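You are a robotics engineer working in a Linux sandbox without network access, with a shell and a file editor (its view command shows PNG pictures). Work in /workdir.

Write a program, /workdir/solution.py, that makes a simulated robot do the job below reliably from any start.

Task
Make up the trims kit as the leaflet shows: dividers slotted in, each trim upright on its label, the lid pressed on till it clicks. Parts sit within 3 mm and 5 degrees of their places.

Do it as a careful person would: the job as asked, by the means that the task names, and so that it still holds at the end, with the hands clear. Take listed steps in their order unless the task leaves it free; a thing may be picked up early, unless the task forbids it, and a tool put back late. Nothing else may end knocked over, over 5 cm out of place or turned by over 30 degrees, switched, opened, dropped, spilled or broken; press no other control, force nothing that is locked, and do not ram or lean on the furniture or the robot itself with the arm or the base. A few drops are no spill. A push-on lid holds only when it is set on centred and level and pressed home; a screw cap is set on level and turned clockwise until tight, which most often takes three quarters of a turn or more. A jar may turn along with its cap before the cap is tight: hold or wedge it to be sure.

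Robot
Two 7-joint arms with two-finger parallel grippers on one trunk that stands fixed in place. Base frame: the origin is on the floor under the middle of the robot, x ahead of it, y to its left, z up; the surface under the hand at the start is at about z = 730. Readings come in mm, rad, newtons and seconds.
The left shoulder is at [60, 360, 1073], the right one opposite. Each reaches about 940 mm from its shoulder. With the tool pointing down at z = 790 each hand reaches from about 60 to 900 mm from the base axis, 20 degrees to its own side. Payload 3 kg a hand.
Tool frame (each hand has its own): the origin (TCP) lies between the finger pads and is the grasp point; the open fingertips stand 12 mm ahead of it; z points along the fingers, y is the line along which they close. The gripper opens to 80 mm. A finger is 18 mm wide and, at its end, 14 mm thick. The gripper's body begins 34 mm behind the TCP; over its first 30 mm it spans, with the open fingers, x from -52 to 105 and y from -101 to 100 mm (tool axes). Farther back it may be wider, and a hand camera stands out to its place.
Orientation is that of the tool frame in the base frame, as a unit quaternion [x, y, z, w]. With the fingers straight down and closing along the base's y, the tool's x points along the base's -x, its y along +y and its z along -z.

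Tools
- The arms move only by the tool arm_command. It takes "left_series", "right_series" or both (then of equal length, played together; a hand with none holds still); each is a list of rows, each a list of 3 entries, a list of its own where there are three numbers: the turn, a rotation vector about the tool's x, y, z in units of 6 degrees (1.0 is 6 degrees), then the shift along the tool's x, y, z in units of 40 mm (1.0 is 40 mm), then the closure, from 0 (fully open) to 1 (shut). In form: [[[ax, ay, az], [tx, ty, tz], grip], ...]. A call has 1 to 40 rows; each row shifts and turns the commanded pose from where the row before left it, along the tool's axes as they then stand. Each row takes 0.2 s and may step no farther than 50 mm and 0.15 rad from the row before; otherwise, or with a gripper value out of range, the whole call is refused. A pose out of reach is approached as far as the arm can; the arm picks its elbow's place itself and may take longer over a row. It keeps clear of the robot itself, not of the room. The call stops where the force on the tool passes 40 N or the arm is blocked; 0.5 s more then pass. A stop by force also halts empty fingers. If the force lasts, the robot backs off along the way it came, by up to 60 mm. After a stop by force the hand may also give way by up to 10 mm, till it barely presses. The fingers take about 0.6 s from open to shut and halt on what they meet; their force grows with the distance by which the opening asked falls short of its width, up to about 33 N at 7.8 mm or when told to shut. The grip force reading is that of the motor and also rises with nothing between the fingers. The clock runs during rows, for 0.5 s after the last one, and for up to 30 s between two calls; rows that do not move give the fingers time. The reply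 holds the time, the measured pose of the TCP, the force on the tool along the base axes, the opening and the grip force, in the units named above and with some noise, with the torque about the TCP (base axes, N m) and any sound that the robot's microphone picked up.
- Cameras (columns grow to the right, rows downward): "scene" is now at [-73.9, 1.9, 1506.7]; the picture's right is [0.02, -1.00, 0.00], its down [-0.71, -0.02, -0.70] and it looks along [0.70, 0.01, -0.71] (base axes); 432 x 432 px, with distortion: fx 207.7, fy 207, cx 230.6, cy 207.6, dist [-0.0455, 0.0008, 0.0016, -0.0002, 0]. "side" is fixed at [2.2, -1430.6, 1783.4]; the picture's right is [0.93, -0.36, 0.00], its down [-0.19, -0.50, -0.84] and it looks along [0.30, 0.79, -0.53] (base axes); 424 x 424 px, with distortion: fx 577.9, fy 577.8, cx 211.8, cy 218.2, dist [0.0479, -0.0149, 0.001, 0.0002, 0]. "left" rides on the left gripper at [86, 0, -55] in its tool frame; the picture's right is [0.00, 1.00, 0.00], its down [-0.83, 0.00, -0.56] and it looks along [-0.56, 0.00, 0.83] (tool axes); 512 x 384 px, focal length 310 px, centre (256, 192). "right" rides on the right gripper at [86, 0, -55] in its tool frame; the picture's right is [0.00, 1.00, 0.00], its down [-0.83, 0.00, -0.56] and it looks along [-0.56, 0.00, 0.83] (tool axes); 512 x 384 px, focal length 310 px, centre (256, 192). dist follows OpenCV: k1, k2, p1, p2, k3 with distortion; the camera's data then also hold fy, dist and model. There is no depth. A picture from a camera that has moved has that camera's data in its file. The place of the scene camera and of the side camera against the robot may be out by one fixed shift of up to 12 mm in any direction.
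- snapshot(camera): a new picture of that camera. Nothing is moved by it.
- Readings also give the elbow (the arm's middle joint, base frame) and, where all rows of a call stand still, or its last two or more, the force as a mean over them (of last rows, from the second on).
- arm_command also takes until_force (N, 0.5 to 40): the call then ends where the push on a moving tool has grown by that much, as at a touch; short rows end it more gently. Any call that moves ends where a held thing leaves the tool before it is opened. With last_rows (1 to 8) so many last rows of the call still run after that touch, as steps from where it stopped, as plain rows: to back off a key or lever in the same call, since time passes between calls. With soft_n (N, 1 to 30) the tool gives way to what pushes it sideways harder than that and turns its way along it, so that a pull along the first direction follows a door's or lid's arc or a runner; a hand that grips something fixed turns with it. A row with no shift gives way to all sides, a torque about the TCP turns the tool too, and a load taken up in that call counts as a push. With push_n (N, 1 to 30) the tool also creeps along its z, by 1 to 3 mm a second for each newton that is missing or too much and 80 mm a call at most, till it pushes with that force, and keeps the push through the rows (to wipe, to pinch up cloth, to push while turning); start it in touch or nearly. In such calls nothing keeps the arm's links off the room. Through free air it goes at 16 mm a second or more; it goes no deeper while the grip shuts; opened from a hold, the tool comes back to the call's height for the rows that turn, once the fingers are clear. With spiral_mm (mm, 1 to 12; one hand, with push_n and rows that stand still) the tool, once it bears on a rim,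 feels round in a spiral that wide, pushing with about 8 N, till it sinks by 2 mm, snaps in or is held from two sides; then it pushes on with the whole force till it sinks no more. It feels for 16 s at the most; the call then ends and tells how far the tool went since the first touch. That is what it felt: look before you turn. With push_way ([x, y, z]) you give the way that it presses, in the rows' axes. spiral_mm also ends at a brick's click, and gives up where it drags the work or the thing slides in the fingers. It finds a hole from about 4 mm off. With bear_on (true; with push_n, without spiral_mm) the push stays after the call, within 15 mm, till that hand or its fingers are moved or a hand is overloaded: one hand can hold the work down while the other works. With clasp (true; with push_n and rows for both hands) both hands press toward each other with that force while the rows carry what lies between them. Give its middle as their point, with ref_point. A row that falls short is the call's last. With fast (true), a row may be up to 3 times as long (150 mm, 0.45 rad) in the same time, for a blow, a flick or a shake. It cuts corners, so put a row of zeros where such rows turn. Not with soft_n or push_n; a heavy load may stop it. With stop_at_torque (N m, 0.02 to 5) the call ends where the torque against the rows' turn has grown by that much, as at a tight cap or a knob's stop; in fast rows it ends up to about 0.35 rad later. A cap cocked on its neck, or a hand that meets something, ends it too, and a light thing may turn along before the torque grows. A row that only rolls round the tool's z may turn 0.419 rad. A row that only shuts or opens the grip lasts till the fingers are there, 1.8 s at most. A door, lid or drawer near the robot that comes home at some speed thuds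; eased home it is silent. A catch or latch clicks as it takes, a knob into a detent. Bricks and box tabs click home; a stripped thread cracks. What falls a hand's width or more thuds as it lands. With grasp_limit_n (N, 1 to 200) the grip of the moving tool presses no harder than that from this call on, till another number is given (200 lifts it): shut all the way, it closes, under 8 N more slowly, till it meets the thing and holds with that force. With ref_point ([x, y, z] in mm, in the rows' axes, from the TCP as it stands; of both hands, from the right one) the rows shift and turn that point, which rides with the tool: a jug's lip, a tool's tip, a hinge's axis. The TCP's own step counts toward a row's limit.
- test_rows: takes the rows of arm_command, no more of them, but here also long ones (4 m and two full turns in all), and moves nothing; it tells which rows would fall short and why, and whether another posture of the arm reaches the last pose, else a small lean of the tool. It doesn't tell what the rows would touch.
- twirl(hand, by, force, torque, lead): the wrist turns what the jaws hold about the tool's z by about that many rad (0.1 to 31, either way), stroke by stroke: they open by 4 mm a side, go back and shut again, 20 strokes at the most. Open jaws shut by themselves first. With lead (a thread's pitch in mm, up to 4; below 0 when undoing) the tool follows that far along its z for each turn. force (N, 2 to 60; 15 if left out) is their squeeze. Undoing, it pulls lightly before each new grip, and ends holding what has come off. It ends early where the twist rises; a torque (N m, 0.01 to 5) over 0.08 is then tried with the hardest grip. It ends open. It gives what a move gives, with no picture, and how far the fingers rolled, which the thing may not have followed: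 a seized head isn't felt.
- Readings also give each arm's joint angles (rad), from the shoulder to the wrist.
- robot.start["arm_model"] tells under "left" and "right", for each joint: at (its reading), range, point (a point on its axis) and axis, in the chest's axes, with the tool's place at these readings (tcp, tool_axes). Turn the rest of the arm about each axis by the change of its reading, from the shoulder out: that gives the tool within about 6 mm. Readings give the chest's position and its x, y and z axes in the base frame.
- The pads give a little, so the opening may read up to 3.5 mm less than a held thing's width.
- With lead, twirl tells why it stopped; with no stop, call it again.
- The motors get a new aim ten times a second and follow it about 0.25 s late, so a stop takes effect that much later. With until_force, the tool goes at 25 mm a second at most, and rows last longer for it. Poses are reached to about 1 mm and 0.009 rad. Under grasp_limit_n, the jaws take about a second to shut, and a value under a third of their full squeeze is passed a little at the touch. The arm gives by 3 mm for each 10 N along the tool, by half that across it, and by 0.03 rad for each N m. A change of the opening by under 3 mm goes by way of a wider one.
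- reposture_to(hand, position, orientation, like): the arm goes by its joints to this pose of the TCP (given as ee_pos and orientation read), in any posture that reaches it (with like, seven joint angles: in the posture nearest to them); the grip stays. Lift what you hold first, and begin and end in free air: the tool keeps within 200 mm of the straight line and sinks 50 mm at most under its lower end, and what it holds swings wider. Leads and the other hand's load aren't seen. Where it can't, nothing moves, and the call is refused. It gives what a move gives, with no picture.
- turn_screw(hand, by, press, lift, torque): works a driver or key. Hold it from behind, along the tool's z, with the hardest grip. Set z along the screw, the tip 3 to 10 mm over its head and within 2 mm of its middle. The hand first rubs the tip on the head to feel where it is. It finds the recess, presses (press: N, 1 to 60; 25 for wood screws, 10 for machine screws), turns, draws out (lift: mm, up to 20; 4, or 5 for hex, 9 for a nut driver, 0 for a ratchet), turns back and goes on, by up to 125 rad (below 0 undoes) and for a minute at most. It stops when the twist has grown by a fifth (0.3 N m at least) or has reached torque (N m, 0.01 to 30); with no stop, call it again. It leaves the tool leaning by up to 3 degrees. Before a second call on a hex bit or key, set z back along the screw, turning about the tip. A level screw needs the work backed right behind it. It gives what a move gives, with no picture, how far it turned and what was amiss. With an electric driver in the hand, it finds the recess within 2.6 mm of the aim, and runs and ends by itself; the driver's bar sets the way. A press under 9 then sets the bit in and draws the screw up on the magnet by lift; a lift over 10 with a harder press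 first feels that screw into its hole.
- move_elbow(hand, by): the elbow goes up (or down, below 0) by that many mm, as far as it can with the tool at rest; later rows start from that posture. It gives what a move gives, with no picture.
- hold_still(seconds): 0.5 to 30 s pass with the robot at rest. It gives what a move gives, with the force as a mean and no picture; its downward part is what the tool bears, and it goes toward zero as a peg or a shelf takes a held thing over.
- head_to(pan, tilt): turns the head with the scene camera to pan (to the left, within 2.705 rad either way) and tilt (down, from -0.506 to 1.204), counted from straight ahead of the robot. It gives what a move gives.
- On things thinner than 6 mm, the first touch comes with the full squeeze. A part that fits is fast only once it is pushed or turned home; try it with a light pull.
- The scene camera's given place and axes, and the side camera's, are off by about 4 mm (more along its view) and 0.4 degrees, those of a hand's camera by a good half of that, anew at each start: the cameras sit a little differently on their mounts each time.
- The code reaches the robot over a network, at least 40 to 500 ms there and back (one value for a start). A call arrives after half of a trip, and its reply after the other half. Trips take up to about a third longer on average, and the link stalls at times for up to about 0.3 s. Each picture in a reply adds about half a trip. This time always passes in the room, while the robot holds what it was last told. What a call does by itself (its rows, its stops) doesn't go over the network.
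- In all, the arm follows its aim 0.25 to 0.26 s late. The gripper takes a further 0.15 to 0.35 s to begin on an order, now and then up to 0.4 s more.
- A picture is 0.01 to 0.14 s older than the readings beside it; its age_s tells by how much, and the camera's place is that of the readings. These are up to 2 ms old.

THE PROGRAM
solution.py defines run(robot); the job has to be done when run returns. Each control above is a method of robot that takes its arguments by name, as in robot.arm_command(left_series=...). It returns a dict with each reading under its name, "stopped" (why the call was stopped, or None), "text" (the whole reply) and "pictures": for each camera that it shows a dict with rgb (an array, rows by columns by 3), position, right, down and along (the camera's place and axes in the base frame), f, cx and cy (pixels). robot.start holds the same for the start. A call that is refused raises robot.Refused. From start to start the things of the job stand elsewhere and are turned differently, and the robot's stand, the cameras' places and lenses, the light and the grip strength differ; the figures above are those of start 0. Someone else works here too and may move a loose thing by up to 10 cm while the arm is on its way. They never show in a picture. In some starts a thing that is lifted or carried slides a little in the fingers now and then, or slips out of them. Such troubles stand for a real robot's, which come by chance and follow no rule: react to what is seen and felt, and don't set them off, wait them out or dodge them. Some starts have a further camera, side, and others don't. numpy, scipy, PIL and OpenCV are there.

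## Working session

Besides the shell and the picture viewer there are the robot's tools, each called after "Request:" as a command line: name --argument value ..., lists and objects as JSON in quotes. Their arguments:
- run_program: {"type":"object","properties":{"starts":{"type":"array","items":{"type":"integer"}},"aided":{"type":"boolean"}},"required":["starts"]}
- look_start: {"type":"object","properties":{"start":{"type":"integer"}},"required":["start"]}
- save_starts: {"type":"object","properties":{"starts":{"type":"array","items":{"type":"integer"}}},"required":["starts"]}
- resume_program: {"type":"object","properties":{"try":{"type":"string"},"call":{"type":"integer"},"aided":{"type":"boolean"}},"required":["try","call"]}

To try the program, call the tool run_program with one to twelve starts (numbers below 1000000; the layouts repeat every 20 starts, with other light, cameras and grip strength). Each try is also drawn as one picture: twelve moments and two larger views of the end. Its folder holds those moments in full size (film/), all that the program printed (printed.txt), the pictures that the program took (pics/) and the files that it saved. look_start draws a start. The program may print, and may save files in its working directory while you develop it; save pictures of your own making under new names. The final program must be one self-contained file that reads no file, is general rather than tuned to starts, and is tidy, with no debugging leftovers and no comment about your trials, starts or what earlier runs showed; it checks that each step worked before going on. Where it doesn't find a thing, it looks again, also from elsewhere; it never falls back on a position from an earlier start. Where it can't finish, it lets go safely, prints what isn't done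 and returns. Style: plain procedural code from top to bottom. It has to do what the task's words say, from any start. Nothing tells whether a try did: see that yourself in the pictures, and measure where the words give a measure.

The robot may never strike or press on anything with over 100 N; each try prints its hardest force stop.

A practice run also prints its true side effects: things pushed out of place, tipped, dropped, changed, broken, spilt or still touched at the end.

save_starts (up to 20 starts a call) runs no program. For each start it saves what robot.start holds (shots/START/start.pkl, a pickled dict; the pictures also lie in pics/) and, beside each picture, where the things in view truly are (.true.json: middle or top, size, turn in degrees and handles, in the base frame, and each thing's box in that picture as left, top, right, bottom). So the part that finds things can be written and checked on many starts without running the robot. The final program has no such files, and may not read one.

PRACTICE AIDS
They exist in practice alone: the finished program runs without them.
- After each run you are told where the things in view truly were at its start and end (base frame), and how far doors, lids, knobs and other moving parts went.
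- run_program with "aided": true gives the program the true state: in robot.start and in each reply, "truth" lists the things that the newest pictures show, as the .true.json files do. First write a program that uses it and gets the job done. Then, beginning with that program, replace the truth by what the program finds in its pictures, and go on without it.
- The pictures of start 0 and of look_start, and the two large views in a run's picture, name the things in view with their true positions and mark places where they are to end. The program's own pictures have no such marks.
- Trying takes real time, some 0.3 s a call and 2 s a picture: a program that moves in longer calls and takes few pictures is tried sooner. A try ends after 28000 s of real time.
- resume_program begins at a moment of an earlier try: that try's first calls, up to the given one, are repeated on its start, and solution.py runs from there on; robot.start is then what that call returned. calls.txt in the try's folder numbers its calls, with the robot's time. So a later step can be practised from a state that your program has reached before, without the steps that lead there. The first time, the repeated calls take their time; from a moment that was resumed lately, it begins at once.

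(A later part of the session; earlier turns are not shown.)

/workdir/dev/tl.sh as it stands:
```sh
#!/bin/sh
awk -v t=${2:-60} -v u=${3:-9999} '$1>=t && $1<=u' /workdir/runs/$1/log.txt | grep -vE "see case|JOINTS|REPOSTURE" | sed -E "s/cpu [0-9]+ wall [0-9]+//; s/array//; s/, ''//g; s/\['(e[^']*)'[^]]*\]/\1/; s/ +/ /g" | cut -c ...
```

Request:
run_program --starts '[139,141,146,147,153,156,159,161,162,165,179,149]' --aided true

```text
start 139: the program ran to its end; ended at 763 s after 491 calls; force stops 0; side effects: none; picture: runs/044_start139/film.png
truly, at the start (base frame, mm): trims case middle [751.0, -152.0, 756.0], turned -117.0 degrees; long divider middle [608.0, -455.0, 758.0], turned -90.0 degrees; short divider middle [641.0, -395.0, 758.0], turned -90.0 degrees; short divider middle [671.0, -515.0, 758.0], turned -90.0 degrees; short divider middle [701.0, -395.0, 758.0], turned -90.0 degrees; small white spool middle [797.0, 283.0, 757.0], turned 87.0 degrees; small red spool middle [809.0, -2.0, 744.0], turned 10.0 degrees; small blue spool middle [848.0, 156.0, 757.0], turned 35.0 degrees; needle tube middle [524.0, 108.0, 749.0], turned -113.0 degrees; elastic roll middle [847.0, 277.0, 753.0], turned 113.0 degrees; size label roll middle [485.0, 167.0, 745.0], turned -132.0 degrees; orange button pot middle [670.0, 123.0, 756.0], turned 137.0 degrees; press stud tin middle [505.0, 48.0, 744.0], turned 143.0 degrees; trims case lid middle [801.0, -455.0, 752.0], turned -90.0 degrees; small pink spool middle [628.0, 209.0, 757.0], turned -90.0 degrees; purple button pot middle [703.0, 277.0, 756.0], turned -90.0 degrees
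truly, at the end (base frame, mm): trims case middle [628.0, -161.0, 756.0], turned -116.0 degrees; long divider middle [628.0, -162.0, 756.0], turned -116.0 degrees; short divider middle [654.0, -106.0, 756.0], turned -26.0 degrees; short divider middle [628.0, -162.0, 756.0], turned -26.0 degrees; short divider middle [602.0, -217.0, 756.0], turned -26.0 degrees; small white spool middle [697.0, -95.0, 755.0], turned 40.0 degrees; small red spool middle [672.0, -149.0, 755.0], turned 28.0 degrees; small blue spool middle [646.0, -203.0, 755.0], turned 0.0 degrees; needle tube middle [618.0, -259.0, 755.0], turned -176.0 degrees; elastic roll middle [637.0, -63.0, 751.0], turned 113.0 degrees; size label roll middle [610.0, -119.0, 751.0], turned -133.0 degrees; orange button pot middle [585.0, -175.0, 754.0], turned 135.0 degrees; press stud tin middle [557.0, -229.0, 750.0], turned 141.0 degrees; trims case lid middle [628.0, -161.0, 789.0], turned -116.0 degrees; trims kit parts board middle [733.0, -455.0, 740.0], turned -90.0 degrees; small pink spool middle [628.0, 209.0, 757.0], turned -90.0 degrees
no hand can get at the red spool; trying again
The kit is made up and the lid has clicked on.

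start 141: the program ran to its end; ended at 378 s after 223 calls; force stops 0; side effects: none; picture: runs/044_start141/film.png
truly, at the start (base frame, mm): trims case middle [678.0, -40.0, 756.0], turned -90.0 degrees; long divider middle [608.0, -355.0, 758.0], turned -90.0 degrees; short divider middle [641.0, -295.0, 758.0], turned -90.0 degrees; short divider middle [671.0, -415.0, 758.0], turned -90.0 degrees; short divider middle [701.0, -295.0, 758.0], turned -90.0 degrees; small white spool middle [477.0, -11.0, 749.0], turned 143.0 degrees; small red spool middle [900.0, 219.0, 744.0], turned 96.0 degrees; small blue spool middle [455.0, 289.0, 749.0], turned -62.0 degrees; needle tube middle [813.0, -42.0, 749.0], turned 152.0 degrees; elastic roll middle [729.0, 438.0, 745.0], turned -57.0 degrees; size label roll middle [793.0, 96.0, 745.0], turned 112.0 degrees; orange button pot middle [690.0, 196.0, 756.0], turned 93.0 degrees; press stud tin middle [549.0, -106.0, 744.0], turned 76.0 degrees; trims case lid middle [801.0, -355.0, 752.0], turned -90.0 degrees; small pink spool middle [609.0, 284.0, 757.0], turned -87.0 degrees; trims kit parts board middle [733.0, -355.0, 740.0], turned -90.0 degrees
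truly, at the end (base frame, mm): trims case middle [675.0, -42.0, 756.0], turned -90.0 degrees; long divider middle [675.0, -42.0, 756.0], turned -90.0 degrees; short divider middle [675.0, 19.0, 756.0], turned 0.0 degrees; short divider middle [676.0, -41.0, 756.0], turned 0.0 degrees; short divider middle [710.0, -295.0, 758.0], turned -90.0 degrees; small white spool middle [477.0, -11.0, 749.0], turned 143.0 degrees; small red spool middle [900.0, 219.0, 744.0], turned 96.0 degrees; small blue spool middle [455.0, 289.0, 749.0], turned -62.0 degrees; needle tube middle [813.0, -42.0, 749.0], turned 152.0 degrees; elastic roll middle [729.0, 438.0, 745.0], turned -57.0 degrees; size label roll middle [793.0, 96.0, 745.0], turned 112.0 degrees; orange button pot middle [690.0, 196.0, 756.0], turned 93.0 degrees; press stud tin middle [549.0, -106.0, 744.0], turned 76.0 degrees; trims case lid middle [809.0, -355.0, 752.0], turned -90.0 degrees; small pink spool middle [609.0, 284.0, 757.0], turned -87.0 degrees; purple button pot middle [681.0, 355.0, 756.0], turned -87.0 degrees
the long divider slipped out of the fingers; trying again
the short divider caught on the case; trying again
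there is no free way to slide the case; trying again
there is no free way to slide the case; trying again
there is no free way to slide the case; trying again
there is no free way to slide the case; trying again
there is no free way to slide the case; trying again
there is no free way to slide the case; trying again
Not done: the short divider is not in place; the needle tube is not in place; the blue spool is not in place; the red spool is not in place; the white spool is not in place; the press stud tin is not in place; the orange button pot is not in place; the size label roll is not in place; the elastic roll is not in place; the lid is not in place

start 146: the program ran to its end; ended at 697 s after 389 calls; force stops 0; side effects: none; picture: runs/044_start146/film.png
truly, at the start (base frame, mm): trims case middle [428.0, -88.0, 756.0], turned -10.0 degrees; long divider middle [558.0, -405.0, 758.0], turned -90.0 degrees; short divider middle [591.0, -345.0, 758.0], turned -90.0 degrees; short divider middle [621.0, -465.0, 758.0], turned -90.0 degrees; short divider middle [651.0, -345.0, 758.0], turned -90.0 degrees; small white spool middle [450.0, 228.0, 749.0], turned 79.0 degrees; small red spool middle [601.0, 422.0, 749.0], turned 109.0 degrees; small blue spool middle [421.0, 124.0, 749.0], turned 103.0 degrees; needle tube middle [481.0, 33.0, 749.0], turned 2.0 degrees; elastic roll middle [526.0, 285.0, 750.0], turned -20.0 degrees; size label roll middle [821.0, 195.0, 753.0], turned -67.0 degrees; orange button pot middle [733.0, 375.0, 752.0], turned 86.0 degrees; press stud tin middle [764.0, 104.0, 752.0], turned 135.0 degrees; trims case lid middle [817.0, -437.0, 752.0], turned -20.0 degrees; small pink spool middle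 [578.0, 259.0, 757.0], turned -90.0 degrees; purple button pot middle [653.0, 327.0, 756.0], turned -90.0 degrees
truly, at the end (base frame, mm): trims case middle [425.0, -91.0, 756.0], turned -9.0 degrees; long divider middle [425.0, -90.0, 756.0], turned -9.0 degrees; short divider middle [365.0, -81.0, 756.0], turned -99.0 degrees; short divider middle [425.0, -90.0, 756.0], turned -99.0 degrees; short divider middle [485.0, -101.0, 756.0], turned -100.0 degrees; small white spool middle [340.0, -42.0, 755.0], turned 90.0 degrees; small red spool middle [400.0, -52.0, 755.0], turned 90.0 degrees; small blue spool middle [461.0, -62.0, 755.0], turned 43.0 degrees; needle tube middle [522.0, -74.0, 755.0], turned -58.0 degrees; elastic roll middle [330.0, -109.0, 751.0], turned 13.0 degrees; size label roll middle [390.0, -120.0, 751.0], turned -157.0 degrees; orange button pot middle [449.0, -129.0, 754.0], turned 25.0 degrees; press stud tin middle [509.0, -139.0, 750.0], turned 146.0 degrees; trims case lid middle [425.0, -91.0, 789.0], turned -9.0 degrees; purple button pot middle [653.0, 327.0, 756.0], turned -90.0 degrees; trims kit parts board middle [683.0, -405.0, 740.0], turned -90.0 degrees
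The kit is made up and the lid has clicked on.

start 147: the program ran to its end; ended at 787 s after 436 calls; force stops 0; side effects: none; picture: runs/044_start147/film.png
truly, at the start (base frame, mm): trims case middle [643.0, -93.0, 756.0], turned -82.0 degrees; long divider middle [558.0, -405.0, 758.0], turned -90.0 degrees; short divider middle [591.0, -345.0, 758.0], turned -90.0 degrees; short divider middle [621.0, -465.0, 758.0], turned -90.0 degrees; short divider middle [651.0, -345.0, 758.0], turned -90.0 degrees; small white spool middle [564.0, 47.0, 744.0], turned 7.0 degrees; small red spool middle [489.0, 393.0, 749.0], turned -19.0 degrees; small blue spool middle [741.0, 134.0, 757.0], turned -171.0 degrees; needle tube middle [501.0, -95.0, 749.0], turned -67.0 degrees; elastic roll middle [552.0, 182.0, 753.0], turned 102.0 degrees; size label roll middle [444.0, -194.0, 745.0], turned 40.0 degrees; orange button pot middle [431.0, 125.0, 748.0], turned 1.0 degrees; press stud tin middle [623.0, 258.0, 752.0], turned -94.0 degrees; trims case lid middle [751.0, -405.0, 752.0], turned -90.0 degrees; small pink spool middle [578.0, 259.0, 757.0], turned -90.0 degrees; purple button pot middle [653.0, 327.0, 756.0], turned -90.0 degrees
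truly, at the end (base frame, mm): trims case middle [639.0, -96.0, 756.0], turned -81.0 degrees; long divider middle [639.0, -97.0, 756.0], turned -81.0 degrees; short divider middle [630.0, -36.0, 756.0], turned -171.0 degrees; short divider middle [639.0, -96.0, 756.0], turned -171.0 degrees; short divider middle [648.0, -157.0, 756.0], turned -171.0 degrees; small white spool middle [657.0, -2.0, 755.0], turned 139.0 degrees; small red spool middle [667.0, -61.0, 755.0], turned -16.0 degrees; small blue spool middle [676.0, -121.0, 755.0], turned -152.0 degrees; needle tube middle [685.0, -182.0, 755.0], turned -86.0 degrees; elastic roll middle [592.0, -11.0, 751.0], turned 123.0 degrees; size label roll middle [600.0, -72.0, 751.0], turned 89.0 degrees; orange button pot middle [609.0, -133.0, 754.0], turned -42.0 degrees; press stud tin middle [618.0, -192.0, 750.0], turned -105.0 degrees; trims case lid middle [639.0, -96.0, 789.0], turned -81.0 degrees; trims kit parts board middle [683.0, -405.0, 740.0], turned -90.0 degrees; purple button pot middle [653.0, 327.0, 756.0], turned -90.0 degrees
The kit is made up and the lid has clicked on.

start 153: the program ran to its end; ended at 692 s after 439 calls; force stops 0; side effects: none; picture: runs/044_start153/film.png
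truly, at the start (base frame, mm): trims case middle [658.0, 11.0, 756.0], turned -38.0 degrees; long divider middle [558.0, -305.0, 758.0], turned -90.0 degrees; short divider middle [591.0, -245.0, 758.0], turned -90.0 degrees; short divider middle [621.0, -365.0, 758.0], turned -90.0 degrees; short divider middle [651.0, -245.0, 758.0], turned -90.0 degrees; small white spool middle [724.0, 147.0, 744.0], turned -14.0 degrees; small red spool middle [644.0, 564.0, 749.0], turned -135.0 degrees; small blue spool middle [365.0, 233.0, 749.0], turned 165.0 degrees; needle tube middle [696.0, 309.0, 757.0], turned -73.0 degrees; elastic roll middle [739.0, 426.0, 753.0], turned -167.0 degrees; size label roll middle [472.0, 132.0, 745.0], turned -20.0 degrees; orange button pot middle [483.0, 192.0, 748.0], turned -82.0 degrees; press stud tin middle [451.0, 289.0, 744.0], turned -167.0 degrees; trims case lid middle [814.0, -372.0, 750.0], turned -159.0 degrees; small pink spool middle [578.0, 359.0, 757.0], turned -90.0 degrees; trims kit parts board middle [683.0, -305.0, 740.0], turned -90.0 degrees
truly, at the end (base frame, mm): trims case middle [654.0, 9.0, 756.0], turned -38.0 degrees; long divider middle [654.0, 10.0, 756.0], turned -38.0 degrees; short divider middle [606.0, 47.0, 756.0], turned -129.0 degrees; short divider middle [654.0, 9.0, 756.0], turned -128.0 degrees; short divider middle [703.0, -28.0, 756.0], turned -128.0 degrees; small white spool middle [603.0, 93.0, 755.0], turned 155.0 degrees; small red spool middle [650.0, 56.0, 755.0], turned 177.0 degrees; small blue spool middle [699.0, 17.0, 755.0], turned 163.0 degrees; needle tube middle [746.0, -22.0, 755.0], turned -106.0 degrees; elastic roll middle [560.0, 40.0, 751.0], turned 146.0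 degrees; size label roll middle [608.0, 1.0, 751.0], turned -22.0 degrees; orange button pot middle [657.0, -35.0, 754.0], turned -85.0 degrees; press stud tin middle [705.0, -73.0, 750.0], turned -175.0 degrees; trims case lid middle [654.0, 9.0, 789.0], turned -38.0 degrees; small pink spool middle [578.0, 359.0, 757.0], turned -90.0 degrees; purple button pot middle [653.0, 427.0, 756.0], turned -90.0 degrees
the white spool slipped out of the fingers; trying again
The kit is made up and the lid has clicked on.

start 156: the program ran to its end; ended at 800 s after 400 calls; force stops 0; side effects: none; picture: runs/044_start156/film.png
truly, at the start (base frame, mm): trims case middle [486.0, -6.0, 756.0], turned 160.0 degrees; long divider middle [558.0, -305.0, 758.0], turned -90.0 degrees; short divider middle [591.0, -245.0, 758.0], turned -90.0 degrees; short divider middle [621.0, -365.0, 758.0], turned -90.0 degrees; short divider middle [651.0, -245.0, 758.0], turned -90.0 degrees; small white spool middle [428.0, 496.0, 749.0], turned -86.0 degrees; small red spool middle [663.0, 236.0, 757.0], turned 111.0 degrees; small blue spool middle [466.0, 303.0, 749.0], turned -22.0 degrees; needle tube middle [804.0, 379.0, 757.0], turned -123.0 degrees; elastic roll middle [444.0, 203.0, 745.0], turned -68.0 degrees; size label roll middle [835.0, 275.0, 751.0], turned -107.0 degrees; orange button pot middle [724.0, 210.0, 756.0], turned 179.0 degrees; press stud tin middle [744.0, -65.0, 744.0], turned 58.0 degrees; trims case lid middle [751.0, -305.0, 752.0], turned -90.0 degrees; trims kit parts board middle [683.0, -305.0, 740.0], turned -90.0 degrees; small pink spool middle [578.0, 359.0, 757.0], turned -90.0 degrees
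truly, at the end (base frame, mm): trims case middle [483.0, -12.0, 756.0], turned 160.0 degrees; long divider middle [482.0, -12.0, 756.0], turned -20.0 degrees; short divider middle [540.0, -32.0, 756.0], turned -110.0 degrees; short divider middle [482.0, -12.0, 756.0], turned -110.0 degrees; short divider middle [426.0, 9.0, 756.0], turned -109.0 degrees; small white spool middle [558.0, -74.0, 755.0], turned -114.0 degrees; small red spool middle [500.0, -54.0, 755.0], turned 111.0 degrees; small blue spool middle [443.0, -32.0, 755.0], turned -21.0 degrees; needle tube middle [386.0, -14.0, 755.0], turned -152.0 degrees; elastic roll middle [580.0, -11.0, 751.0], turned -81.0 degrees; size label roll middle [523.0, 11.0, 751.0], turned -78.0 degrees; orange button pot middle [466.0, 29.0, 754.0], turned 158.0 degrees; press stud tin middle [408.0, 51.0, 750.0], turned 119.0 degrees; trims case lid middle [483.0, -12.0, 789.0], turned -20.0 degrees; small pink spool middle [578.0, 359.0, 757.0], turned -90.0 degrees; purple button pot middle [653.0, 427.0, 756.0], turned -90.0 degrees
The kit is made up and the lid has clicked on.

start 159: the program ran to its end; ended at 980 s after 624 calls; force stops 0; side effects: none; picture: runs/044_start159/film.png
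truly, at the start (base frame, mm): trims case middle [751.0, -152.0, 756.0], turned -117.0 degrees; long divider middle [608.0, -455.0, 758.0], turned -90.0 degrees; short divider middle [641.0, -395.0, 758.0], turned -90.0 degrees; short divider middle [671.0, -515.0, 758.0], turned -90.0 degrees; short divider middle [701.0, -395.0, 758.0], turned -90.0 degrees; small white spool middle [797.0, 283.0, 757.0], turned 87.0 degrees; small red spool middle [809.0, -2.0, 744.0], turned 10.0 degrees; small blue spool middle [848.0, 156.0, 757.0], turned 35.0 degrees; needle tube middle [524.0, 108.0, 749.0], turned -113.0 degrees; elastic roll middle [847.0, 277.0, 753.0], turned 113.0 degrees; size label roll middle [485.0, 167.0, 745.0], turned -132.0 degrees; orange button pot middle [670.0, 123.0, 756.0], turned 137.0 degrees; press stud tin middle [505.0, 48.0, 744.0], turned 143.0 degrees; trims case lid middle [801.0, -455.0, 752.0], turned -90.0 degrees; small pink spool middle [628.0, 209.0, 757.0], turned -90.0 degrees; purple button pot middle [703.0, 277.0, 756.0], turned -90.0 degrees
truly, at the end (base frame, mm): trims case middle [628.0, -162.0, 756.0], turned -117.0 degrees; long divider middle [628.0, -163.0, 756.0], turned -117.0 degrees; short divider middle [655.0, -108.0, 756.0], turned -26.0 degrees; short divider middle [628.0, -162.0, 756.0], turned -27.0 degrees; short divider middle [600.0, -217.0, 756.0], turned -27.0 degrees; small white spool middle [699.0, -95.0, 755.0], turned 39.0 degrees; small red spool middle [670.0, -150.0, 755.0], turned -139.0 degrees; small blue spool middle [644.0, -206.0, 755.0], turned -1.0 degrees; needle tube middle [616.0, -258.0, 755.0], turned -179.0 degrees; elastic roll middle [639.0, -65.0, 751.0], turned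 116.0 degrees; size label roll middle [612.0, -119.0, 751.0], turned -135.0 degrees; orange button pot middle [583.0, -175.0, 754.0], turned 135.0 degrees; press stud tin middle [555.0, -229.0, 750.0], turned 27.0 degrees; trims case lid middle [628.0, -162.0, 789.0], turned -117.0 degrees; trims kit parts board middle [733.0, -455.0, 740.0], turned -90.0 degrees; purple button pot middle [703.0, 277.0, 756.0], turned -90.0 degrees
no hand can get at the red spool; trying again
the red spool slipped out of the fingers; trying again
the press stud tin slipped out of the fingers; trying again
the elastic roll slipped out of the fingers; trying again
The kit is made up and the lid has clicked on.

start 161: the program ran to its end; ended at 756 s after 455 calls; force stops 0; side effects: none; picture: runs/044_start161/film.png
truly, at the start (base frame, mm): trims case middle [678.0, -40.0, 756.0], turned -90.0 degrees; long divider middle [608.0, -355.0, 758.0], turned -90.0 degrees; short divider middle [641.0, -295.0, 758.0], turned -90.0 degrees; short divider middle [671.0, -415.0, 758.0], turned -90.0 degrees; short divider middle [701.0, -295.0, 758.0], turned -90.0 degrees; small white spool middle [477.0, -11.0, 749.0], turned 143.0 degrees; small red spool middle [900.0, 219.0, 744.0], turned 96.0 degrees; small blue spool middle [455.0, 289.0, 749.0], turned -62.0 degrees; needle tube middle [813.0, -42.0, 749.0], turned 152.0 degrees; elastic roll middle [729.0, 438.0, 745.0], turned -57.0 degrees; size label roll middle [793.0, 96.0, 745.0], turned 112.0 degrees; orange button pot middle [690.0, 196.0, 756.0], turned 93.0 degrees; press stud tin middle [549.0, -106.0, 744.0], turned 76.0 degrees; trims case lid middle [801.0, -355.0, 752.0], turned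 -90.0 degrees; trims kit parts board middle [733.0, -355.0, 740.0], turned -90.0 degrees; small pink spool middle [609.0, 284.0, 757.0], turned -87.0 degrees
truly, at the end (base frame, mm): trims case middle [673.0, -44.0, 756.0], turned -90.0 degrees; long divider middle [673.0, -43.0, 756.0], turned -90.0 degrees; short divider middle [672.0, 18.0, 756.0], turned 0.0 degrees; short divider middle [673.0, -43.0, 756.0], turned 0.0 degrees; short divider middle [673.0, -104.0, 756.0], turned -180.0 degrees; small white spool middle [706.0, 48.0, 755.0], turned 168.0 degrees; small red spool middle [706.0, -13.0, 755.0], turned 169.0 degrees; small blue spool middle [707.0, -74.0, 755.0], turned -101.0 degrees; needle tube middle [707.0, -134.0, 755.0], turned 84.0 degrees; elastic roll middle [639.0, 48.0, 751.0], turned -64.0 degrees; size label roll middle [638.0, -12.0, 751.0], turned 92.0 degrees; orange button pot middle [640.0, -75.0, 754.0], turned 102.0 degrees; press stud tin middle [639.0, -136.0, 750.0], turned 55.0 degrees; trims case lid middle [673.0, -44.0, 789.0], turned -90.0 degrees; small pink spool middle [609.0, 284.0, 757.0], turned -87.0 degrees; purple button pot middle [681.0, 355.0, 756.0], turned -87.0 degrees
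The kit is made up and the lid has clicked on.

start 162: the program ran to its end; ended at 958 s after 582 calls; force stops 0; side effects: none; picture: runs/044_start162/film.png
truly, at the start (base frame, mm): trims case middle [693.0, -205.0, 756.0], turned 22.0 degrees; long divider middle [608.0, -505.0, 758.0], turned -90.0 degrees; short divider middle [641.0, -445.0, 758.0], turned -90.0 degrees; short divider middle [671.0, -565.0, 758.0], turned -90.0 degrees; short divider middle [701.0, -445.0, 758.0], turned -90.0 degrees; small white spool middle [824.0, 95.0, 757.0], turned -92.0 degrees; small red spool middle [568.0, -51.0, 749.0], turned 7.0 degrees; small blue spool middle [866.0, 171.0, 757.0], turned -63.0 degrees; needle tube middle [557.0, 31.0, 741.0], turned -91.0 degrees; elastic roll middle [472.0, 51.0, 745.0], turned 22.0 degrees; size label roll middle [782.0, -4.0, 753.0], turned -179.0 degrees; orange button pot middle [760.0, 190.0, 756.0], turned 170.0 degrees; press stud tin middle [508.0, -115.0, 744.0], turned 104.0 degrees; trims case lid middle [879.0, -567.0, 752.0], turned -6.0 degrees; trims kit parts board middle [733.0, -505.0, 740.0], turned -90.0 degrees
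truly, at the end (base frame, mm): trims case middle [686.0, -199.0, 756.0], turned 22.0 degrees; long divider middle [686.0, -199.0, 756.0], turned 22.0 degrees; short divider middle [629.0, -222.0, 756.0], turned -68.0 degrees; short divider middle [686.0, -199.0, 756.0], turned -68.0 degrees; short divider middle [743.0, -177.0, 756.0], turned -68.0 degrees; small white spool middle [590.0, -202.0, 755.0], turned -135.0 degrees; small red spool middle [646.0, -180.0, 755.0], turned -16.0 degrees; small blue spool middle [701.0, -157.0, 755.0], turned -45.0 degrees; needle tube middle [758.0, -134.0, 755.0], turned 170.0 degrees; elastic roll middle [613.0, -264.0, 751.0], turned -7.0 degrees; size label roll middle [669.0, -242.0, 751.0], turned 123.0 degrees; orange button pot middle [725.0, -220.0, 754.0], turned 111.0 degrees; press stud tin middle [784.0, -197.0, 750.0], turned 93.0 degrees; trims case lid middle [686.0, -199.0, 789.0], turned 22.0 degrees; trims kit parts board middle [739.0, -505.0, 740.0], turned -90.0 degrees
the long divider slipped out of the fingers; trying again
the fingers did not close on the long divider; trying again
the fingers did not close on the long divider; trying again
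The kit is made up and the lid has clicked on.

start 165: the program ran to its end; ended at 799 s after 464 calls; force stops 0; side effects: none; picture: runs/044_start165/film.png
truly, at the start (base frame, mm): trims case middle [727.0, -210.0, 756.0], turned -90.0 degrees; long divider middle [658.0, -505.0, 758.0], turned -90.0 degrees; short divider middle [691.0, -445.0, 758.0], turned -90.0 degrees; short divider middle [721.0, -565.0, 758.0], turned -90.0 degrees; short divider middle [751.0, -445.0, 758.0], turned -90.0 degrees; small white spool middle [869.0, -146.0, 749.0], turned -54.0 degrees; small red spool middle [491.0, 48.0, 749.0], turned 89.0 degrees; small blue spool middle [800.0, 106.0, 757.0], turned -8.0 degrees; needle tube middle [615.0, -217.0, 749.0], turned 122.0 degrees; elastic roll middle [850.0, -210.0, 745.0], turned -42.0 degrees; size label roll middle [587.0, 185.0, 745.0], turned 82.0 degrees; orange button pot middle [661.0, -24.0, 752.0], turned -26.0 degrees; press stud tin middle [675.0, 334.0, 744.0], turned -87.0 degrees; trims case lid middle [851.0, -505.0, 752.0], turned -90.0 degrees; small pink spool middle [678.0, 159.0, 757.0], turned -90.0 degrees; purple button pot middle [753.0, 227.0, 756.0], turned -90.0 degrees
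truly, at the end (base frame, mm): trims case middle [721.0, -211.0, 756.0], turned -91.0 degrees; long divider middle [722.0, -211.0, 756.0], turned -91.0 degrees; short divider middle [722.0, -150.0, 756.0], turned 179.0 degrees; short divider middle [721.0, -211.0, 756.0], turned 179.0 degrees; short divider middle [720.0, -272.0, 756.0], turned 179.0 degrees; small white spool middle [756.0, -120.0, 755.0], turned -96.0 degrees; small red spool middle [754.0, -181.0, 755.0], turned 64.0 degrees; small blue spool middle [754.0, -242.0, 755.0], turned -19.0 degrees; needle tube middle [754.0, -303.0, 755.0], turned 157.0 degrees; elastic roll middle [688.0, -118.0, 751.0], turned -83.0 degrees; size label roll middle [688.0, -180.0, 751.0], turned 42.0 degrees; orange button pot middle [688.0, -241.0, 754.0], turned -28.0 degrees; press stud tin middle [686.0, -303.0, 750.0], turned -127.0 degrees; trims case lid middle [721.0, -211.0, 789.0], turned -91.0 degrees; trims kit parts board middle [783.0, -505.0, 740.0], turned -90.0 degrees
the short divider caught on the case; trying again
The kit is made up and the lid has clicked on.

start 179: the program ran to its end; ended at 932 s after 504 calls; force stops 0; side effects: none; picture: runs/044_start179/film.png
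truly, at the start (base frame, mm): trims case middle [751.0, -152.0, 756.0], turned -117.0 degrees; long divider middle [608.0, -455.0, 758.0], turned -90.0 degrees; short divider middle [641.0, -395.0, 758.0], turned -90.0 degrees; short divider middle [671.0, -515.0, 758.0], turned -90.0 degrees; short divider middle [701.0, -395.0, 758.0], turned -90.0 degrees; small white spool middle [797.0, 283.0, 757.0], turned 87.0 degrees; small red spool middle [809.0, -2.0, 744.0], turned 10.0 degrees; small blue spool middle [848.0, 156.0, 757.0], turned 35.0 degrees; needle tube middle [524.0, 108.0, 749.0], turned -113.0 degrees; elastic roll middle [847.0, 277.0, 753.0], turned 113.0 degrees; size label roll middle [485.0, 167.0, 745.0], turned -132.0 degrees; orange button pot middle [670.0, 123.0, 756.0], turned 137.0 degrees; press stud tin middle [505.0, 48.0, 744.0], turned 143.0 degrees; trims case lid middle [801.0, -455.0, 752.0], turned -90.0 degrees; small pink spool middle [628.0, 209.0, 757.0], turned -90.0 degrees; purple button pot middle [703.0, 277.0, 756.0], turned -90.0 degrees
truly, at the end (base frame, mm): trims case middle [621.0, -162.0, 756.0], turned -115.0 degrees; long divider middle [621.0, -162.0, 756.0], turned -115.0 degrees; short divider middle [647.0, -106.0, 756.0], turned -25.0 degrees; short divider middle [621.0, -162.0, 756.0], turned -25.0 degrees; short divider middle [595.0, -217.0, 756.0], turned -25.0 degrees; small white spool middle [692.0, -94.0, 755.0], turned 58.0 degrees; small red spool middle [664.0, -148.0, 755.0], turned 25.0 degrees; small blue spool middle [639.0, -203.0, 755.0], turned 2.0 degrees; needle tube middle [612.0, -259.0, 755.0], turned -176.0 degrees; elastic roll middle [629.0, -64.0, 751.0], turned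 125.0 degrees; size label roll middle [603.0, -120.0, 751.0], turned -132.0 degrees; orange button pot middle [577.0, -175.0, 754.0], turned 136.0 degrees; press stud tin middle [552.0, -230.0, 750.0], turned 143.0 degrees; trims case lid middle [621.0, -162.0, 789.0], turned -115.0 degrees; trims kit parts board middle [733.0, -455.0, 740.0], turned -90.0 degrees; purple button pot middle [703.0, 277.0, 756.0], turned -90.0 degrees
no hand can get at the red spool; trying again
The kit is made up and the lid has clicked on.

start 149: the program ran to its end; ended at 685 s after 343 calls; force stops 0; side effects: none; picture: runs/044_start149/film.png
truly, at the start (base frame, mm): trims case middle [604.0, 42.0, 756.0], turned 166.0 degrees; long divider middle [608.0, -255.0, 758.0], turned -90.0 degrees; short divider middle [641.0, -195.0, 758.0], turned -90.0 degrees; short divider middle [671.0, -315.0, 758.0], turned -90.0 degrees; short divider middle [701.0, -195.0, 758.0], turned -90.0 degrees; small white spool middle [519.0, 183.0, 749.0], turned -47.0 degrees; small red spool middle [734.0, 176.0, 749.0], turned 164.0 degrees; small blue spool middle [771.0, 247.0, 757.0], turned -147.0 degrees; needle tube middle [828.0, 333.0, 757.0], turned -12.0 degrees; elastic roll middle [674.0, 431.0, 753.0], turned -179.0 degrees; size label roll middle [792.0, 467.0, 753.0], turned 63.0 degrees; orange button pot middle [488.0, 557.0, 748.0], turned 85.0 degrees; press stud tin middle [591.0, 209.0, 744.0], turned -54.0 degrees; trims case lid middle [855.0, -305.0, 750.0], turned 83.0 degrees; small pink spool middle [628.0, 409.0, 757.0], turned -90.0 degrees; trims kit parts board middle [733.0, -255.0, 740.0], turned -90.0 degrees
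truly, at the end (base frame, mm): trims case middle [603.0, 39.0, 756.0], turned 166.0 degrees; long divider middle [602.0, 38.0, 756.0], turned -14.0 degrees; short divider middle [661.0, 24.0, 756.0], turned -104.0 degrees; short divider middle [602.0, 38.0, 756.0], turned -104.0 degrees; short divider middle [543.0, 53.0, 756.0], turned -104.0 degrees; small white spool middle [684.0, -16.0, 755.0], turned -40.0 degrees; small red spool middle [624.0, -1.0, 755.0], turned 172.0 degrees; small blue spool middle [565.0, 14.0, 755.0], turned -139.0 degrees; needle tube middle [505.0, 28.0, 755.0], turned -21.0 degrees; elastic roll middle [699.0, 50.0, 751.0], turned 112.0 degrees; size label roll middle [640.0, 63.0, 751.0], turned 55.0 degrees; orange button pot middle [581.0, 78.0, 754.0], turned 62.0 degrees; press stud tin middle [522.0, 94.0, 750.0], turned -48.0 degrees; trims case lid middle [603.0, 39.0, 789.0], turned 166.0 degrees; small pink spool middle [628.0, 409.0, 757.0], turned -90.0 degrees; blue jersey middle [491.0, -740.0, 752.0]
The kit is made up and the lid has clicked on.
```

```bash
cd /workdir && grep -H "see red spool" runs/04[0-4]*/log.txt runs/038*/log.txt | grep -E "start(81|101|121|141|161|139|159|179|99|119)/" | sed -E "s/runs.//; s/.log.txt//; s/ +/ /g" | cut -c1-150; sh dev/tl.sh 044_start139 330 450; sh dev/tl.sh 044_start165 95 230
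```

```text
040_start121: 58 see red spool [1, 2] True [900.6 219.8 744. ] tilt 90 yaw -173.9 ['e0.83 t0.58 s1.96', 'e0.87 t0.58 s1.96'] ERR [0.6 0.8 0. ] tilt 90
040_start121: 540 see red spool [61] True [899.5 218.9 744. ] tilt 90 yaw 6.3 ['e0.86 t0.54 s0.39', 'e0.91 t0.56 s0.37'] ERR [-0.5 -0.1 0. ] tilt 90 y
040_start121: 579 see red spool [64] True [489.5 90.7 744. ] tilt 90 yaw -0.7 ['e0.74 t0.44 s0.45', 'e0.78 t0.46 s0.42'] ERR [-0.5 -0.3 0. ] tilt 90 y
040_start121: 613 see red spool [67] True [ 517.2 -119.6 749. ] tilt 0 yaw -30.2 ['e0.85 t0.66 s0.64', 'e0.87 t0.66 s0.64'] ERR [ 0.2 -0.6 0. ] tilt 0
040_start121: 620 see red spool [68] True [ 517. -119.4 749. ] tilt 0 yaw -30.2 ['e0.85 t0.63 s0.64', 'e0.86 t0.63 s0.64'] ERR [-0. -0.4 0. ] tilt 0 y
044_start139: 56 see red spool [1, 2] True [808.2 -1.8 744. ] tilt 90 yaw 100.3 ['e0.53 t0.47 s1.82', 'e0.92 t0.22 s2.15 x'] ERR [-0.8 0.2 0. ] tilt 9
044_start139: 347 see red spool [38] True [808.7 -1.9 744. ] tilt 90 yaw 99.5 ['e0.71 t0.63 s0.65', 'e0.71 t0.62 s0.65'] ERR [-0.3 0.1 0. ] tilt 90 ya
044_start139: 369 see red spool [42] True [808.7 -1.4 744. ] tilt 90 yaw 100.8 ['e0.65 t0.62 s0.65', 'e0.60 t0.61 s0.65'] ERR [-0.3 0.6 0. ] tilt 90 y
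044_start139: 375 see red spool [43] True [808.9 -2.1 744. ] tilt 90 yaw -80.1 ['e0.79 t0.52 s0.36', 'e0.83 t0.52 s0.36'] ERR [-0.1 -0.1 0. ] tilt 90 
044_start139: 410 see red spool [46] True [489.8 -60.2 744. ] tilt 90 yaw 30.0 ['e0.73 t0.49 s0.45', 'e0.81 t0.50 s0.42'] ERR [-0.2 -0.2 0. ] tilt 90 
044_start139: 442 see red spool [49] True [ 454.4 -122.2 749. ] tilt 0 yaw -163.8 ['e0.83 t0.74 s0.64', 'e0.83 t0.74 s0.64'] ERR [ 0.4 -0.2 0. ] tilt 
044_start139: 447 see red spool [50] True [ 454.5 -122.2 749. ] tilt 0 yaw -163.8 ['e0.84 t0.68 s0.64', 'e0.85 t0.67 s0.64'] ERR [ 0.5 -0.2 0. ] tilt 
044_start141: 56 see red spool [1, 2] False None ['e0.87 t0.20 s1.82 x', 'e0.89 t0.19 s1.09 x'] 
044_start159: 58 see red spool [1, 2] False None ['e0.49 t0.48 s1.96 x', 'e0.93 t0.23 s2.12 x'] 
044_start159: 425 see red spool [40, 41] True [808.6 -1.5 744. ] tilt 90 yaw -80.2 ['e0.60 t0.60 s2.87', 'e0.60 t0.60 s2.87'] ERR [-0.4 0.5 0. ] tilt 
044_start159: 432 see red spool [52] True [808.7 -2.1 744. ] tilt 90 yaw 100.2 ['e0.74 t0.63 s0.65', 'e0.74 t0.63 s0.65'] ERR [-0.3 -0.1 0. ] tilt 90 
044_start159: 455 see red spool [56] True [809. -1.1 744. ] tilt 90 yaw 99.7 ['e0.65 t0.63 s0.65', 'e0.58 t0.63 s0.65'] ERR [-0. 0.9 0. ] tilt 90 yaw 
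044_start159: 460 see red spool [57] True [815.3 -1.1 744. ] tilt 90 yaw -87.4 ['e0.63 t0.59 s0.36', 'e0.55 t0.60 s0.36'] ERR [6.3 0.9 0. ] tilt 90 ya
044_start159: 498 see red spool [60] True [490.9 -59.1 744. ] tilt 90 yaw 34.5 ['e0.75 t0.49 s0.47', 'e0.81 t0.49 s0.44'] ERR [-0.1 -0.1 0. ] tilt 90 
044_start159: 523 see red spool [63] True [ 497.7 -120. 749. ] tilt 0 yaw 124.4 ['e0.93 t0.65 s0.64', 'e0.77 t0.63 s0.64'] ERR [-0.3 0. 0. ] tilt 0 ya
044_start159: 528 see red spool [64] True [ 497.8 -120.5 749. ] tilt 0 yaw 124.4 ['e0.85 t0.62 s0.64', 'e0.87 t0.61 s0.64'] ERR [-0.2 -0.5 0. ] tilt 0
044_start161: 60 see red spool [1, 2] True [899.8 219.3 744. ] tilt 90 yaw -173.8 ['e0.76 t0.60 s1.96', 'e0.82 t0.58 s1.96'] ERR [-0.2 0.3 0. ] tilt 9
044_start161: 399 see red spool [38] True [899.6 219.5 744. ] tilt 90 yaw 6.4 ['e0.84 t0.56 s0.40', 'e0.89 t0.56 s0.38'] ERR [-0.4 0.5 0. ] tilt 90 ya
044_start161: 439 see red spool [41] True [489.6 90.1 744. ] tilt 90 yaw -0.3 ['e0.75 t0.48 s0.46', 'e0.80 t0.49 s0.42'] ERR [-0.4 0.1 0. ] tilt 90 ya
044_start161: 472 see red spool [44] True [426.9 90.9 749. ] tilt 0 yaw -29.8 ['e0.89 t0.54 s0.64', 'e0.90 t0.53 s0.64'] ERR [-0.1 -0.1 0. ] tilt 0 ya
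044_start161: 477 see red spool [45] True [426.8 91.2 749. ] tilt 0 yaw -29.8 ['e0.85 t0.62 s0.64', 'e0.86 t0.62 s0.64'] ERR [-0.2 0.2 0. ] tilt 0 yaw
044_start179: 70 see red spool [1, 2] False None ['e0.43 t0.49 s1.84 x', 'e0.80 t0.22 s2.08 x'] 
044_start179: 428 see red spool [38, 39] True [808.4 -1.7 744. ] tilt 90 yaw 99.2 ['e0.52 t0.62 s2.90', 'e0.53 t0.61 s2.90'] ERR [-0.6 0.3 0. ] tilt 9
044_start179: 435 see red spool [50] True [808.3 -1.8 744. ] tilt 90 yaw -80.7 ['e0.67 t0.69 s0.65', 'e0.57 t0.71 s0.65'] ERR [-0.7 0.2 0. ] tilt 90 y
044_start179: 462 see red spool [54] True [808.4 -1.7 744. ] tilt 90 yaw -80.0 ['e0.59 t0.66 s0.65', 'e0.59 t0.66 s0.65'] ERR [-0.6 0.3 0. ] tilt 90 y
044_start179: 469 see red spool [55] True [808.5 -2.2 744. ] tilt 90 yaw -80.2 ['e0.76 t0.61 s0.36', 'e0.77 t0.61 s0.36'] ERR [-0.5 -0.2 0. ] tilt 90 
044_start179: 514 see red spool [58] True [490. -59.6 744. ] tilt 90 yaw 29.5 ['e0.75 t0.49 s0.41', 'e0.79 t0.50 s0.39'] ERR [-0. -0.6 0. ] tilt 90 ya
044_start179: 552 see red spool [61] True [ 457. -120.1 749. ] tilt 0 yaw -0.1 ['e0.82 t0.78 s0.64', 'e0.83 t0.78 s0.64'] ERR [ 0. -0.1 0. ] tilt 0 ya
044_start179: 558 see red spool [62] True [ 457.2 -120.2 749. ] tilt 0 yaw -0.1 ['e0.81 t0.62 s0.64', 'e0.81 t0.62 s0.64'] ERR [ 0.2 -0.2 0. ] tilt 0 
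038_start81: 70 see red spool [1, 2] True [899.5 218.3 744. ] tilt 90 yaw -173.9 ['e0.78 t0.57 s1.96', 'e0.80 t0.57 s1.96'] ERR [-0.5 -0.7 0. ] tilt 9
038_start81: 809 see red spool [87] True [899.9 219.5 744. ] tilt 90 yaw -173.7 ['e0.93 t0.37 s0.41', 'e0.95 t0.36 s0.39'] 
038_start81: 850 see red spool [90] True [462.3 180.8 744. ] tilt 90 yaw -30.1 ['e0.78 t0.40 s0.46', 'e0.80 t0.40 s0.41'] 
038_start81: 890 see red spool [93] True [456.7 180.5 749. ] tilt 0 yaw 0.2 ['e0.88 t0.66 s0.64', 'e0.89 t0.66 s0.64'] 
038_start81: 897 see red spool [94] True [457. 180.9 749. ] tilt 0 yaw 0.2 ['e0.87 t0.57 s0.64', 'e0.90 t0.57 s0.64'] 
038_start99: 59 see red spool [1, 2] False None ['e0.49 t0.48 s1.81 x', 'e0.83 t0.24 s2.13 x'] 
038_start99: 636 see red spool [121, 122] True [808.2 -2. 744. ] tilt 90 yaw 100.1 ['e0.51 t0.63 s2.87', 'e0.55 t0.61 s2.86'] ERR [-0.8 0. 0. ] tilt 9
038_start99: 646 see red spool [133] True [807.9 -2.2 744. ] tilt 90 yaw 99.8 ['e0.66 t0.64 s0.65', 'e0.66 t0.64 s0.65'] ERR [-1.1 -0.2 0. ] tilt 90 y
038_start99: 670 see red spool [137] True [808.4 -1.8 744. ] tilt 90 yaw 99.4 ['e0.61 t0.62 s0.65', 'e0.54 t0.63 s0.65'] ERR [-0.6 0.2 0. ] tilt 90 ya
038_start99: 677 see red spool [138] True [808. -2.3 744. ] tilt 90 yaw 99.8 ['e0.80 t0.57 s0.36', 'e0.70 t0.60 s0.36'] ERR [-1. -0.3 0. ] tilt 90 yaw
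038_start99: 714 see red spool [141] True [489.7 -58.9 744. ] tilt 90 yaw 30.8 ['e0.73 t0.49 s0.44', 'e0.80 t0.49 s0.40'] ERR [-0.3 0.1 0. ] tilt 90 y
038_start99: 748 see red spool [144] True [487.5 -63.2 749. ] tilt 0 yaw -0.3 ['e0.84 t0.66 s0.64', 'e0.87 t0.66 s0.64'] ERR [ 0.5 -0.2 0. ] tilt 0 ya
038_start99: 754 see red spool [145] True [487.7 -63.2 749. ] tilt 0 yaw -0.3 ['e0.80 t0.59 s0.64', 'e0.81 t0.59 s0.64'] ERR [ 0.7 -0.2 0. ] tilt 0 ya
 330 inhand 36 [ 0.2 0. 20.7] pitch 0.1 SEEN [-0.4 -0.1 -0.3] 0.8 m1.07 gap 26.9 TRUE [ 0.2 -0.2 0. ] tilt 0
 340 let go [ 724.2 -204. 776.7] gap 26.9 -> 32.3 [-1.5, 0.0, -1.1]
 344 off blue spool [37] [1.1 0.9 0. ] ERR [-0.4 0.2 0. ] tilt 0 yaw -1.0
 344 PLACE_TRIM red spool 
 344 plan 184 None
 344 FIND_AGAIN red spool 
 347 see red spool [38] True [808.7 -1.9 744. ] tilt 90 yaw 99.5 e0.71 t0.63 s0.65 ERR [-0.3 0.1 0. ] tilt 90 yaw 10.0
 347 plan 184 None
 347 SLIDE_CASE red spool 
 347 plan 24 ('right', ([ 632.8, -159.6, 789. ]), 'lean 0 gap 18 cost 9')
 351 plan 24 ('right', ([ 633.2, -159.4, 789. ]), 'lean 0 gap 18 cost 9')
 365 PRINT no hand can get at the red spool; trying again
 365 PLACE_TRIM red spool 
 367 off red spool [41] None ERR [-138.5 -147.3 11. ] tilt 90 yaw 10.0
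 367 FIND_AGAIN red spool 
 369 see red spool [42] True [808.7 -1.4 744. ] tilt 90 yaw 100.8 e0.65 t0.62 s0.65 ERR [-0.3 0.6 0. ] tilt 90 yaw 10.0
 369 plan 184 ('right', ([805.7, -1.9, 755.6]), 'lean 15 gap 54 cost 302', 'endwise')
 375 see red spool [43] True [808.9 -2.1 744. ] tilt 90 yaw -80.1 e0.79 t0.52 s0.36 ERR [-0.1 -0.1 0. ] tilt 90 yaw 10.0
 375 plan 184 ('right', ([805.9, -2.6, 755.6]), 'lean 15 gap 54 cost 302', 'endwise')
 384 held red spool ENDWISE 37.6 [ 0.1 0. 12.4] pitch 178.8
 384 SET_DOWN 
 386 inhand 44 [ 0.1 0. 12.4] pitch 178.8 SEEN [-0. -0.1 0.3] 0.0 m0.99 gap 37.6 TRUE [ 0.4 0. -0.2] tilt 90
 386 plan 144 ('right', ([490.1, -60.1, 756.5]), 'lean 0 gap 58 cost 52')
 391 inhand 45 [ 0.1 0. 12.4] pitch 178.8 SEEN [-0. 0. 0.3] 0.1 m1.15 gap 37.6 TRUE [ 0.4 -0. 0.1] tilt 90
 393 stop right [489.4, -59.8, 756.7] [0.3, 0.0, -0.5] gap 37.6
 395 let go [489.4 -59.8 756.7] gap 37.6 -> 58.0 [0.3, 0.0, -0.5]
 398 PLACE_TRIM red spool 
 398 plan 184 ('right', ([477.5, -66.6, 749.9]), 'lean 45 gap 46 cost 149')
 410 see red spool [46] True [489.8 -60.2 744. ] tilt 90 yaw 30.0 e0.73 t0.49 s0.45 ERR [-0.2 -0.2 0. ] tilt 90 yaw -60.0
 410 plan 184 ('right', ([478. , -67. , 749.7]), 'lean 45 gap 46 cost 149')
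 420 held red spool 26.7 [ 5.4 0. 12.7] pitch 45.1
 420 SET_DOWN 
 422 inhand 47 [ 5.4 0. 12.7] pitch 45.1 SEEN [ 0.6 -0.1 -1.3] -1.3 m1.14 gap 26.7 TRUE [ 0.2 -0. -0.4] tilt 90
 422 plan 864 ('right', ([ 457.6, -120. , 765.1]), 'lean 33 gap 48 cost -56')
 430 inhand 48 [ 5.4 0. 12.7] pitch 45.1 SEEN [ 0.4 -0.1 -1.1] -1.6 m1.13 gap 26.7 TRUE [ 0.3 -0.6 0.3] tilt 12
 432 stop right [457.6, -120.4, 764.9] [0.4, -1.1, 0.2] gap 26.7
 434 let go [ 457.6 -120.4 764.9] gap 26.7 -> 48.0 [0.4, -1.1, 0.2]
 437 PLACE_TRIM red spool 
 437 plan 1584 ('right', ([ 461.7, -120.4, 759.1]), 'lean 2 gap 46 cost 105')
 442 see red spool [49] True [ 454.4 -122.2 749. ] tilt 0 yaw -163.8 e0.83 t0.74 s0.64 ERR [ 0.4 -0.2 0. ] tilt 0 yaw 79.0
 442 plan 2496 ('right', ([ 454.4, -122.2, 768.9]), 'lean 0 gap 46 cost 0', 'direct')
 447 see red spool [50] True [ 454.5 -122.2 749. ] tilt 0 yaw -163.8 e0.84 t0.68 s0.64 ERR [ 0.5 -0.2 0. ] tilt 0 yaw 79.0
 447 plan 2496 ('right', ([ 454.5, -122.2, 768.9]), 'lean 0 gap 46 cost 0', 'direct')
 99 see long divider [19] True [ 658.2 -504.9 758. ] tilt 0 yaw 90.1 e0.82 t0.63 s0.51 ERR [0.2 0.1 0. ] tilt 0 yaw -90.0
 99 plan 4 ('right', ([ 658.2, -504.9, 773. ]), 'lean 0 gap 17 cost 1')
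 111 held long divider 2.5 [-0.5 0. 15.5] pitch -0.3
 116 inhand 20 TRUE [ 0.1 0.4 -0.1] tilt 0
 125 stop right [727.4, -212.8, 771.6] [-0.1, 0.4, -0.3] gap 2.5
 128 let go [ 727.4 -212.8 771.6] gap 2.5 -> 12.0 [-0.1, 0.4, -0.3]
 132 SLOT_DIVIDER short divider 
 132 plan 4 ('right', ([ 691.3, -459. , 773. ]), 'lean 0 gap 17 cost 1')
 136 see short divider [21] True [ 691.2 -445. 758. ] tilt 0 yaw 90.2 e0.63 t0.68 s0.60 ERR [ 0.2 -0. 0. ] tilt 0 yaw -90.0
 136 plan 4 ('right', ([ 691.2, -458.5, 773. ]), 'lean 0 gap 17 cost 1')
 147 held short divider 2.3 [-13.6 -0. 14.6] pitch -0.2
 152 inhand 22 TRUE [-0.4 -0.2 0.3] tilt 0
 160 stop right [712.3, -150.1, 770.9] [0.3, -0.1, 0.8] gap 2.3
 163 let go [ 712.3 -150.1 770.9] gap 2.3 -> 12.0 [0.3, -0.1, 0.8]
 168 SLOT_DIVIDER short divider 
 168 plan 4 ('right', ([ 721.4, -578.9, 773. ]), 'lean 0 gap 17 cost 1')
 173 see short divider [23] True [ 721.3 -564.7 758. ] tilt 0 yaw 90.2 e0.63 t0.65 s0.59 ERR [0.3 0.3 0. ] tilt 0 yaw -90.0
 173 plan 4 ('right', ([ 721.4, -578.2, 773. ]), 'lean 0 gap 17 cost 1')
 184 held short divider 2.5 [-13.7 0. 15. ] pitch 0.2
 189 inhand 24 TRUE [ 0.7 0.5 -0.1] tilt 0
 196 stop right [710.5, -210.3, 808.8] [-0.2, -0.2, -0.7] gap 2.5
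 198 stop right [710.8, -210.2, 808.9] [0.1, 0.0, 1.1] gap 2.5
 201 PRINT the short divider caught on the case; trying again
 201 SLOT_DIVIDER short divider 
 203 inhand 26 TRUE [-0.5 0.2 -0.5] tilt 0
 212 stop right [710.0, -211.2, 770.9] [0.2, -0.2, 0.6] gap 2.5
 215 let go [ 710. -211.2 770.9] gap 2.5 -> 12.0 [0.2, -0.2, 0.6]
 219 SLOT_DIVIDER short divider 
 219 plan 4 ('right', ([ 751.3, -458.9, 773. ]), 'lean 0 gap 17 cost 1')
 224 see short divider [27] True [ 751. -445. 758.] tilt 0 yaw 90.1 e0.65 t0.66 s0.58 ERR [ 0. -0. 0.] tilt 0 yaw -90.0
 224 plan 4 ('right', ([ 751.1, -458.5, 773. ]), 'lean 0 gap 17 cost 1')
```

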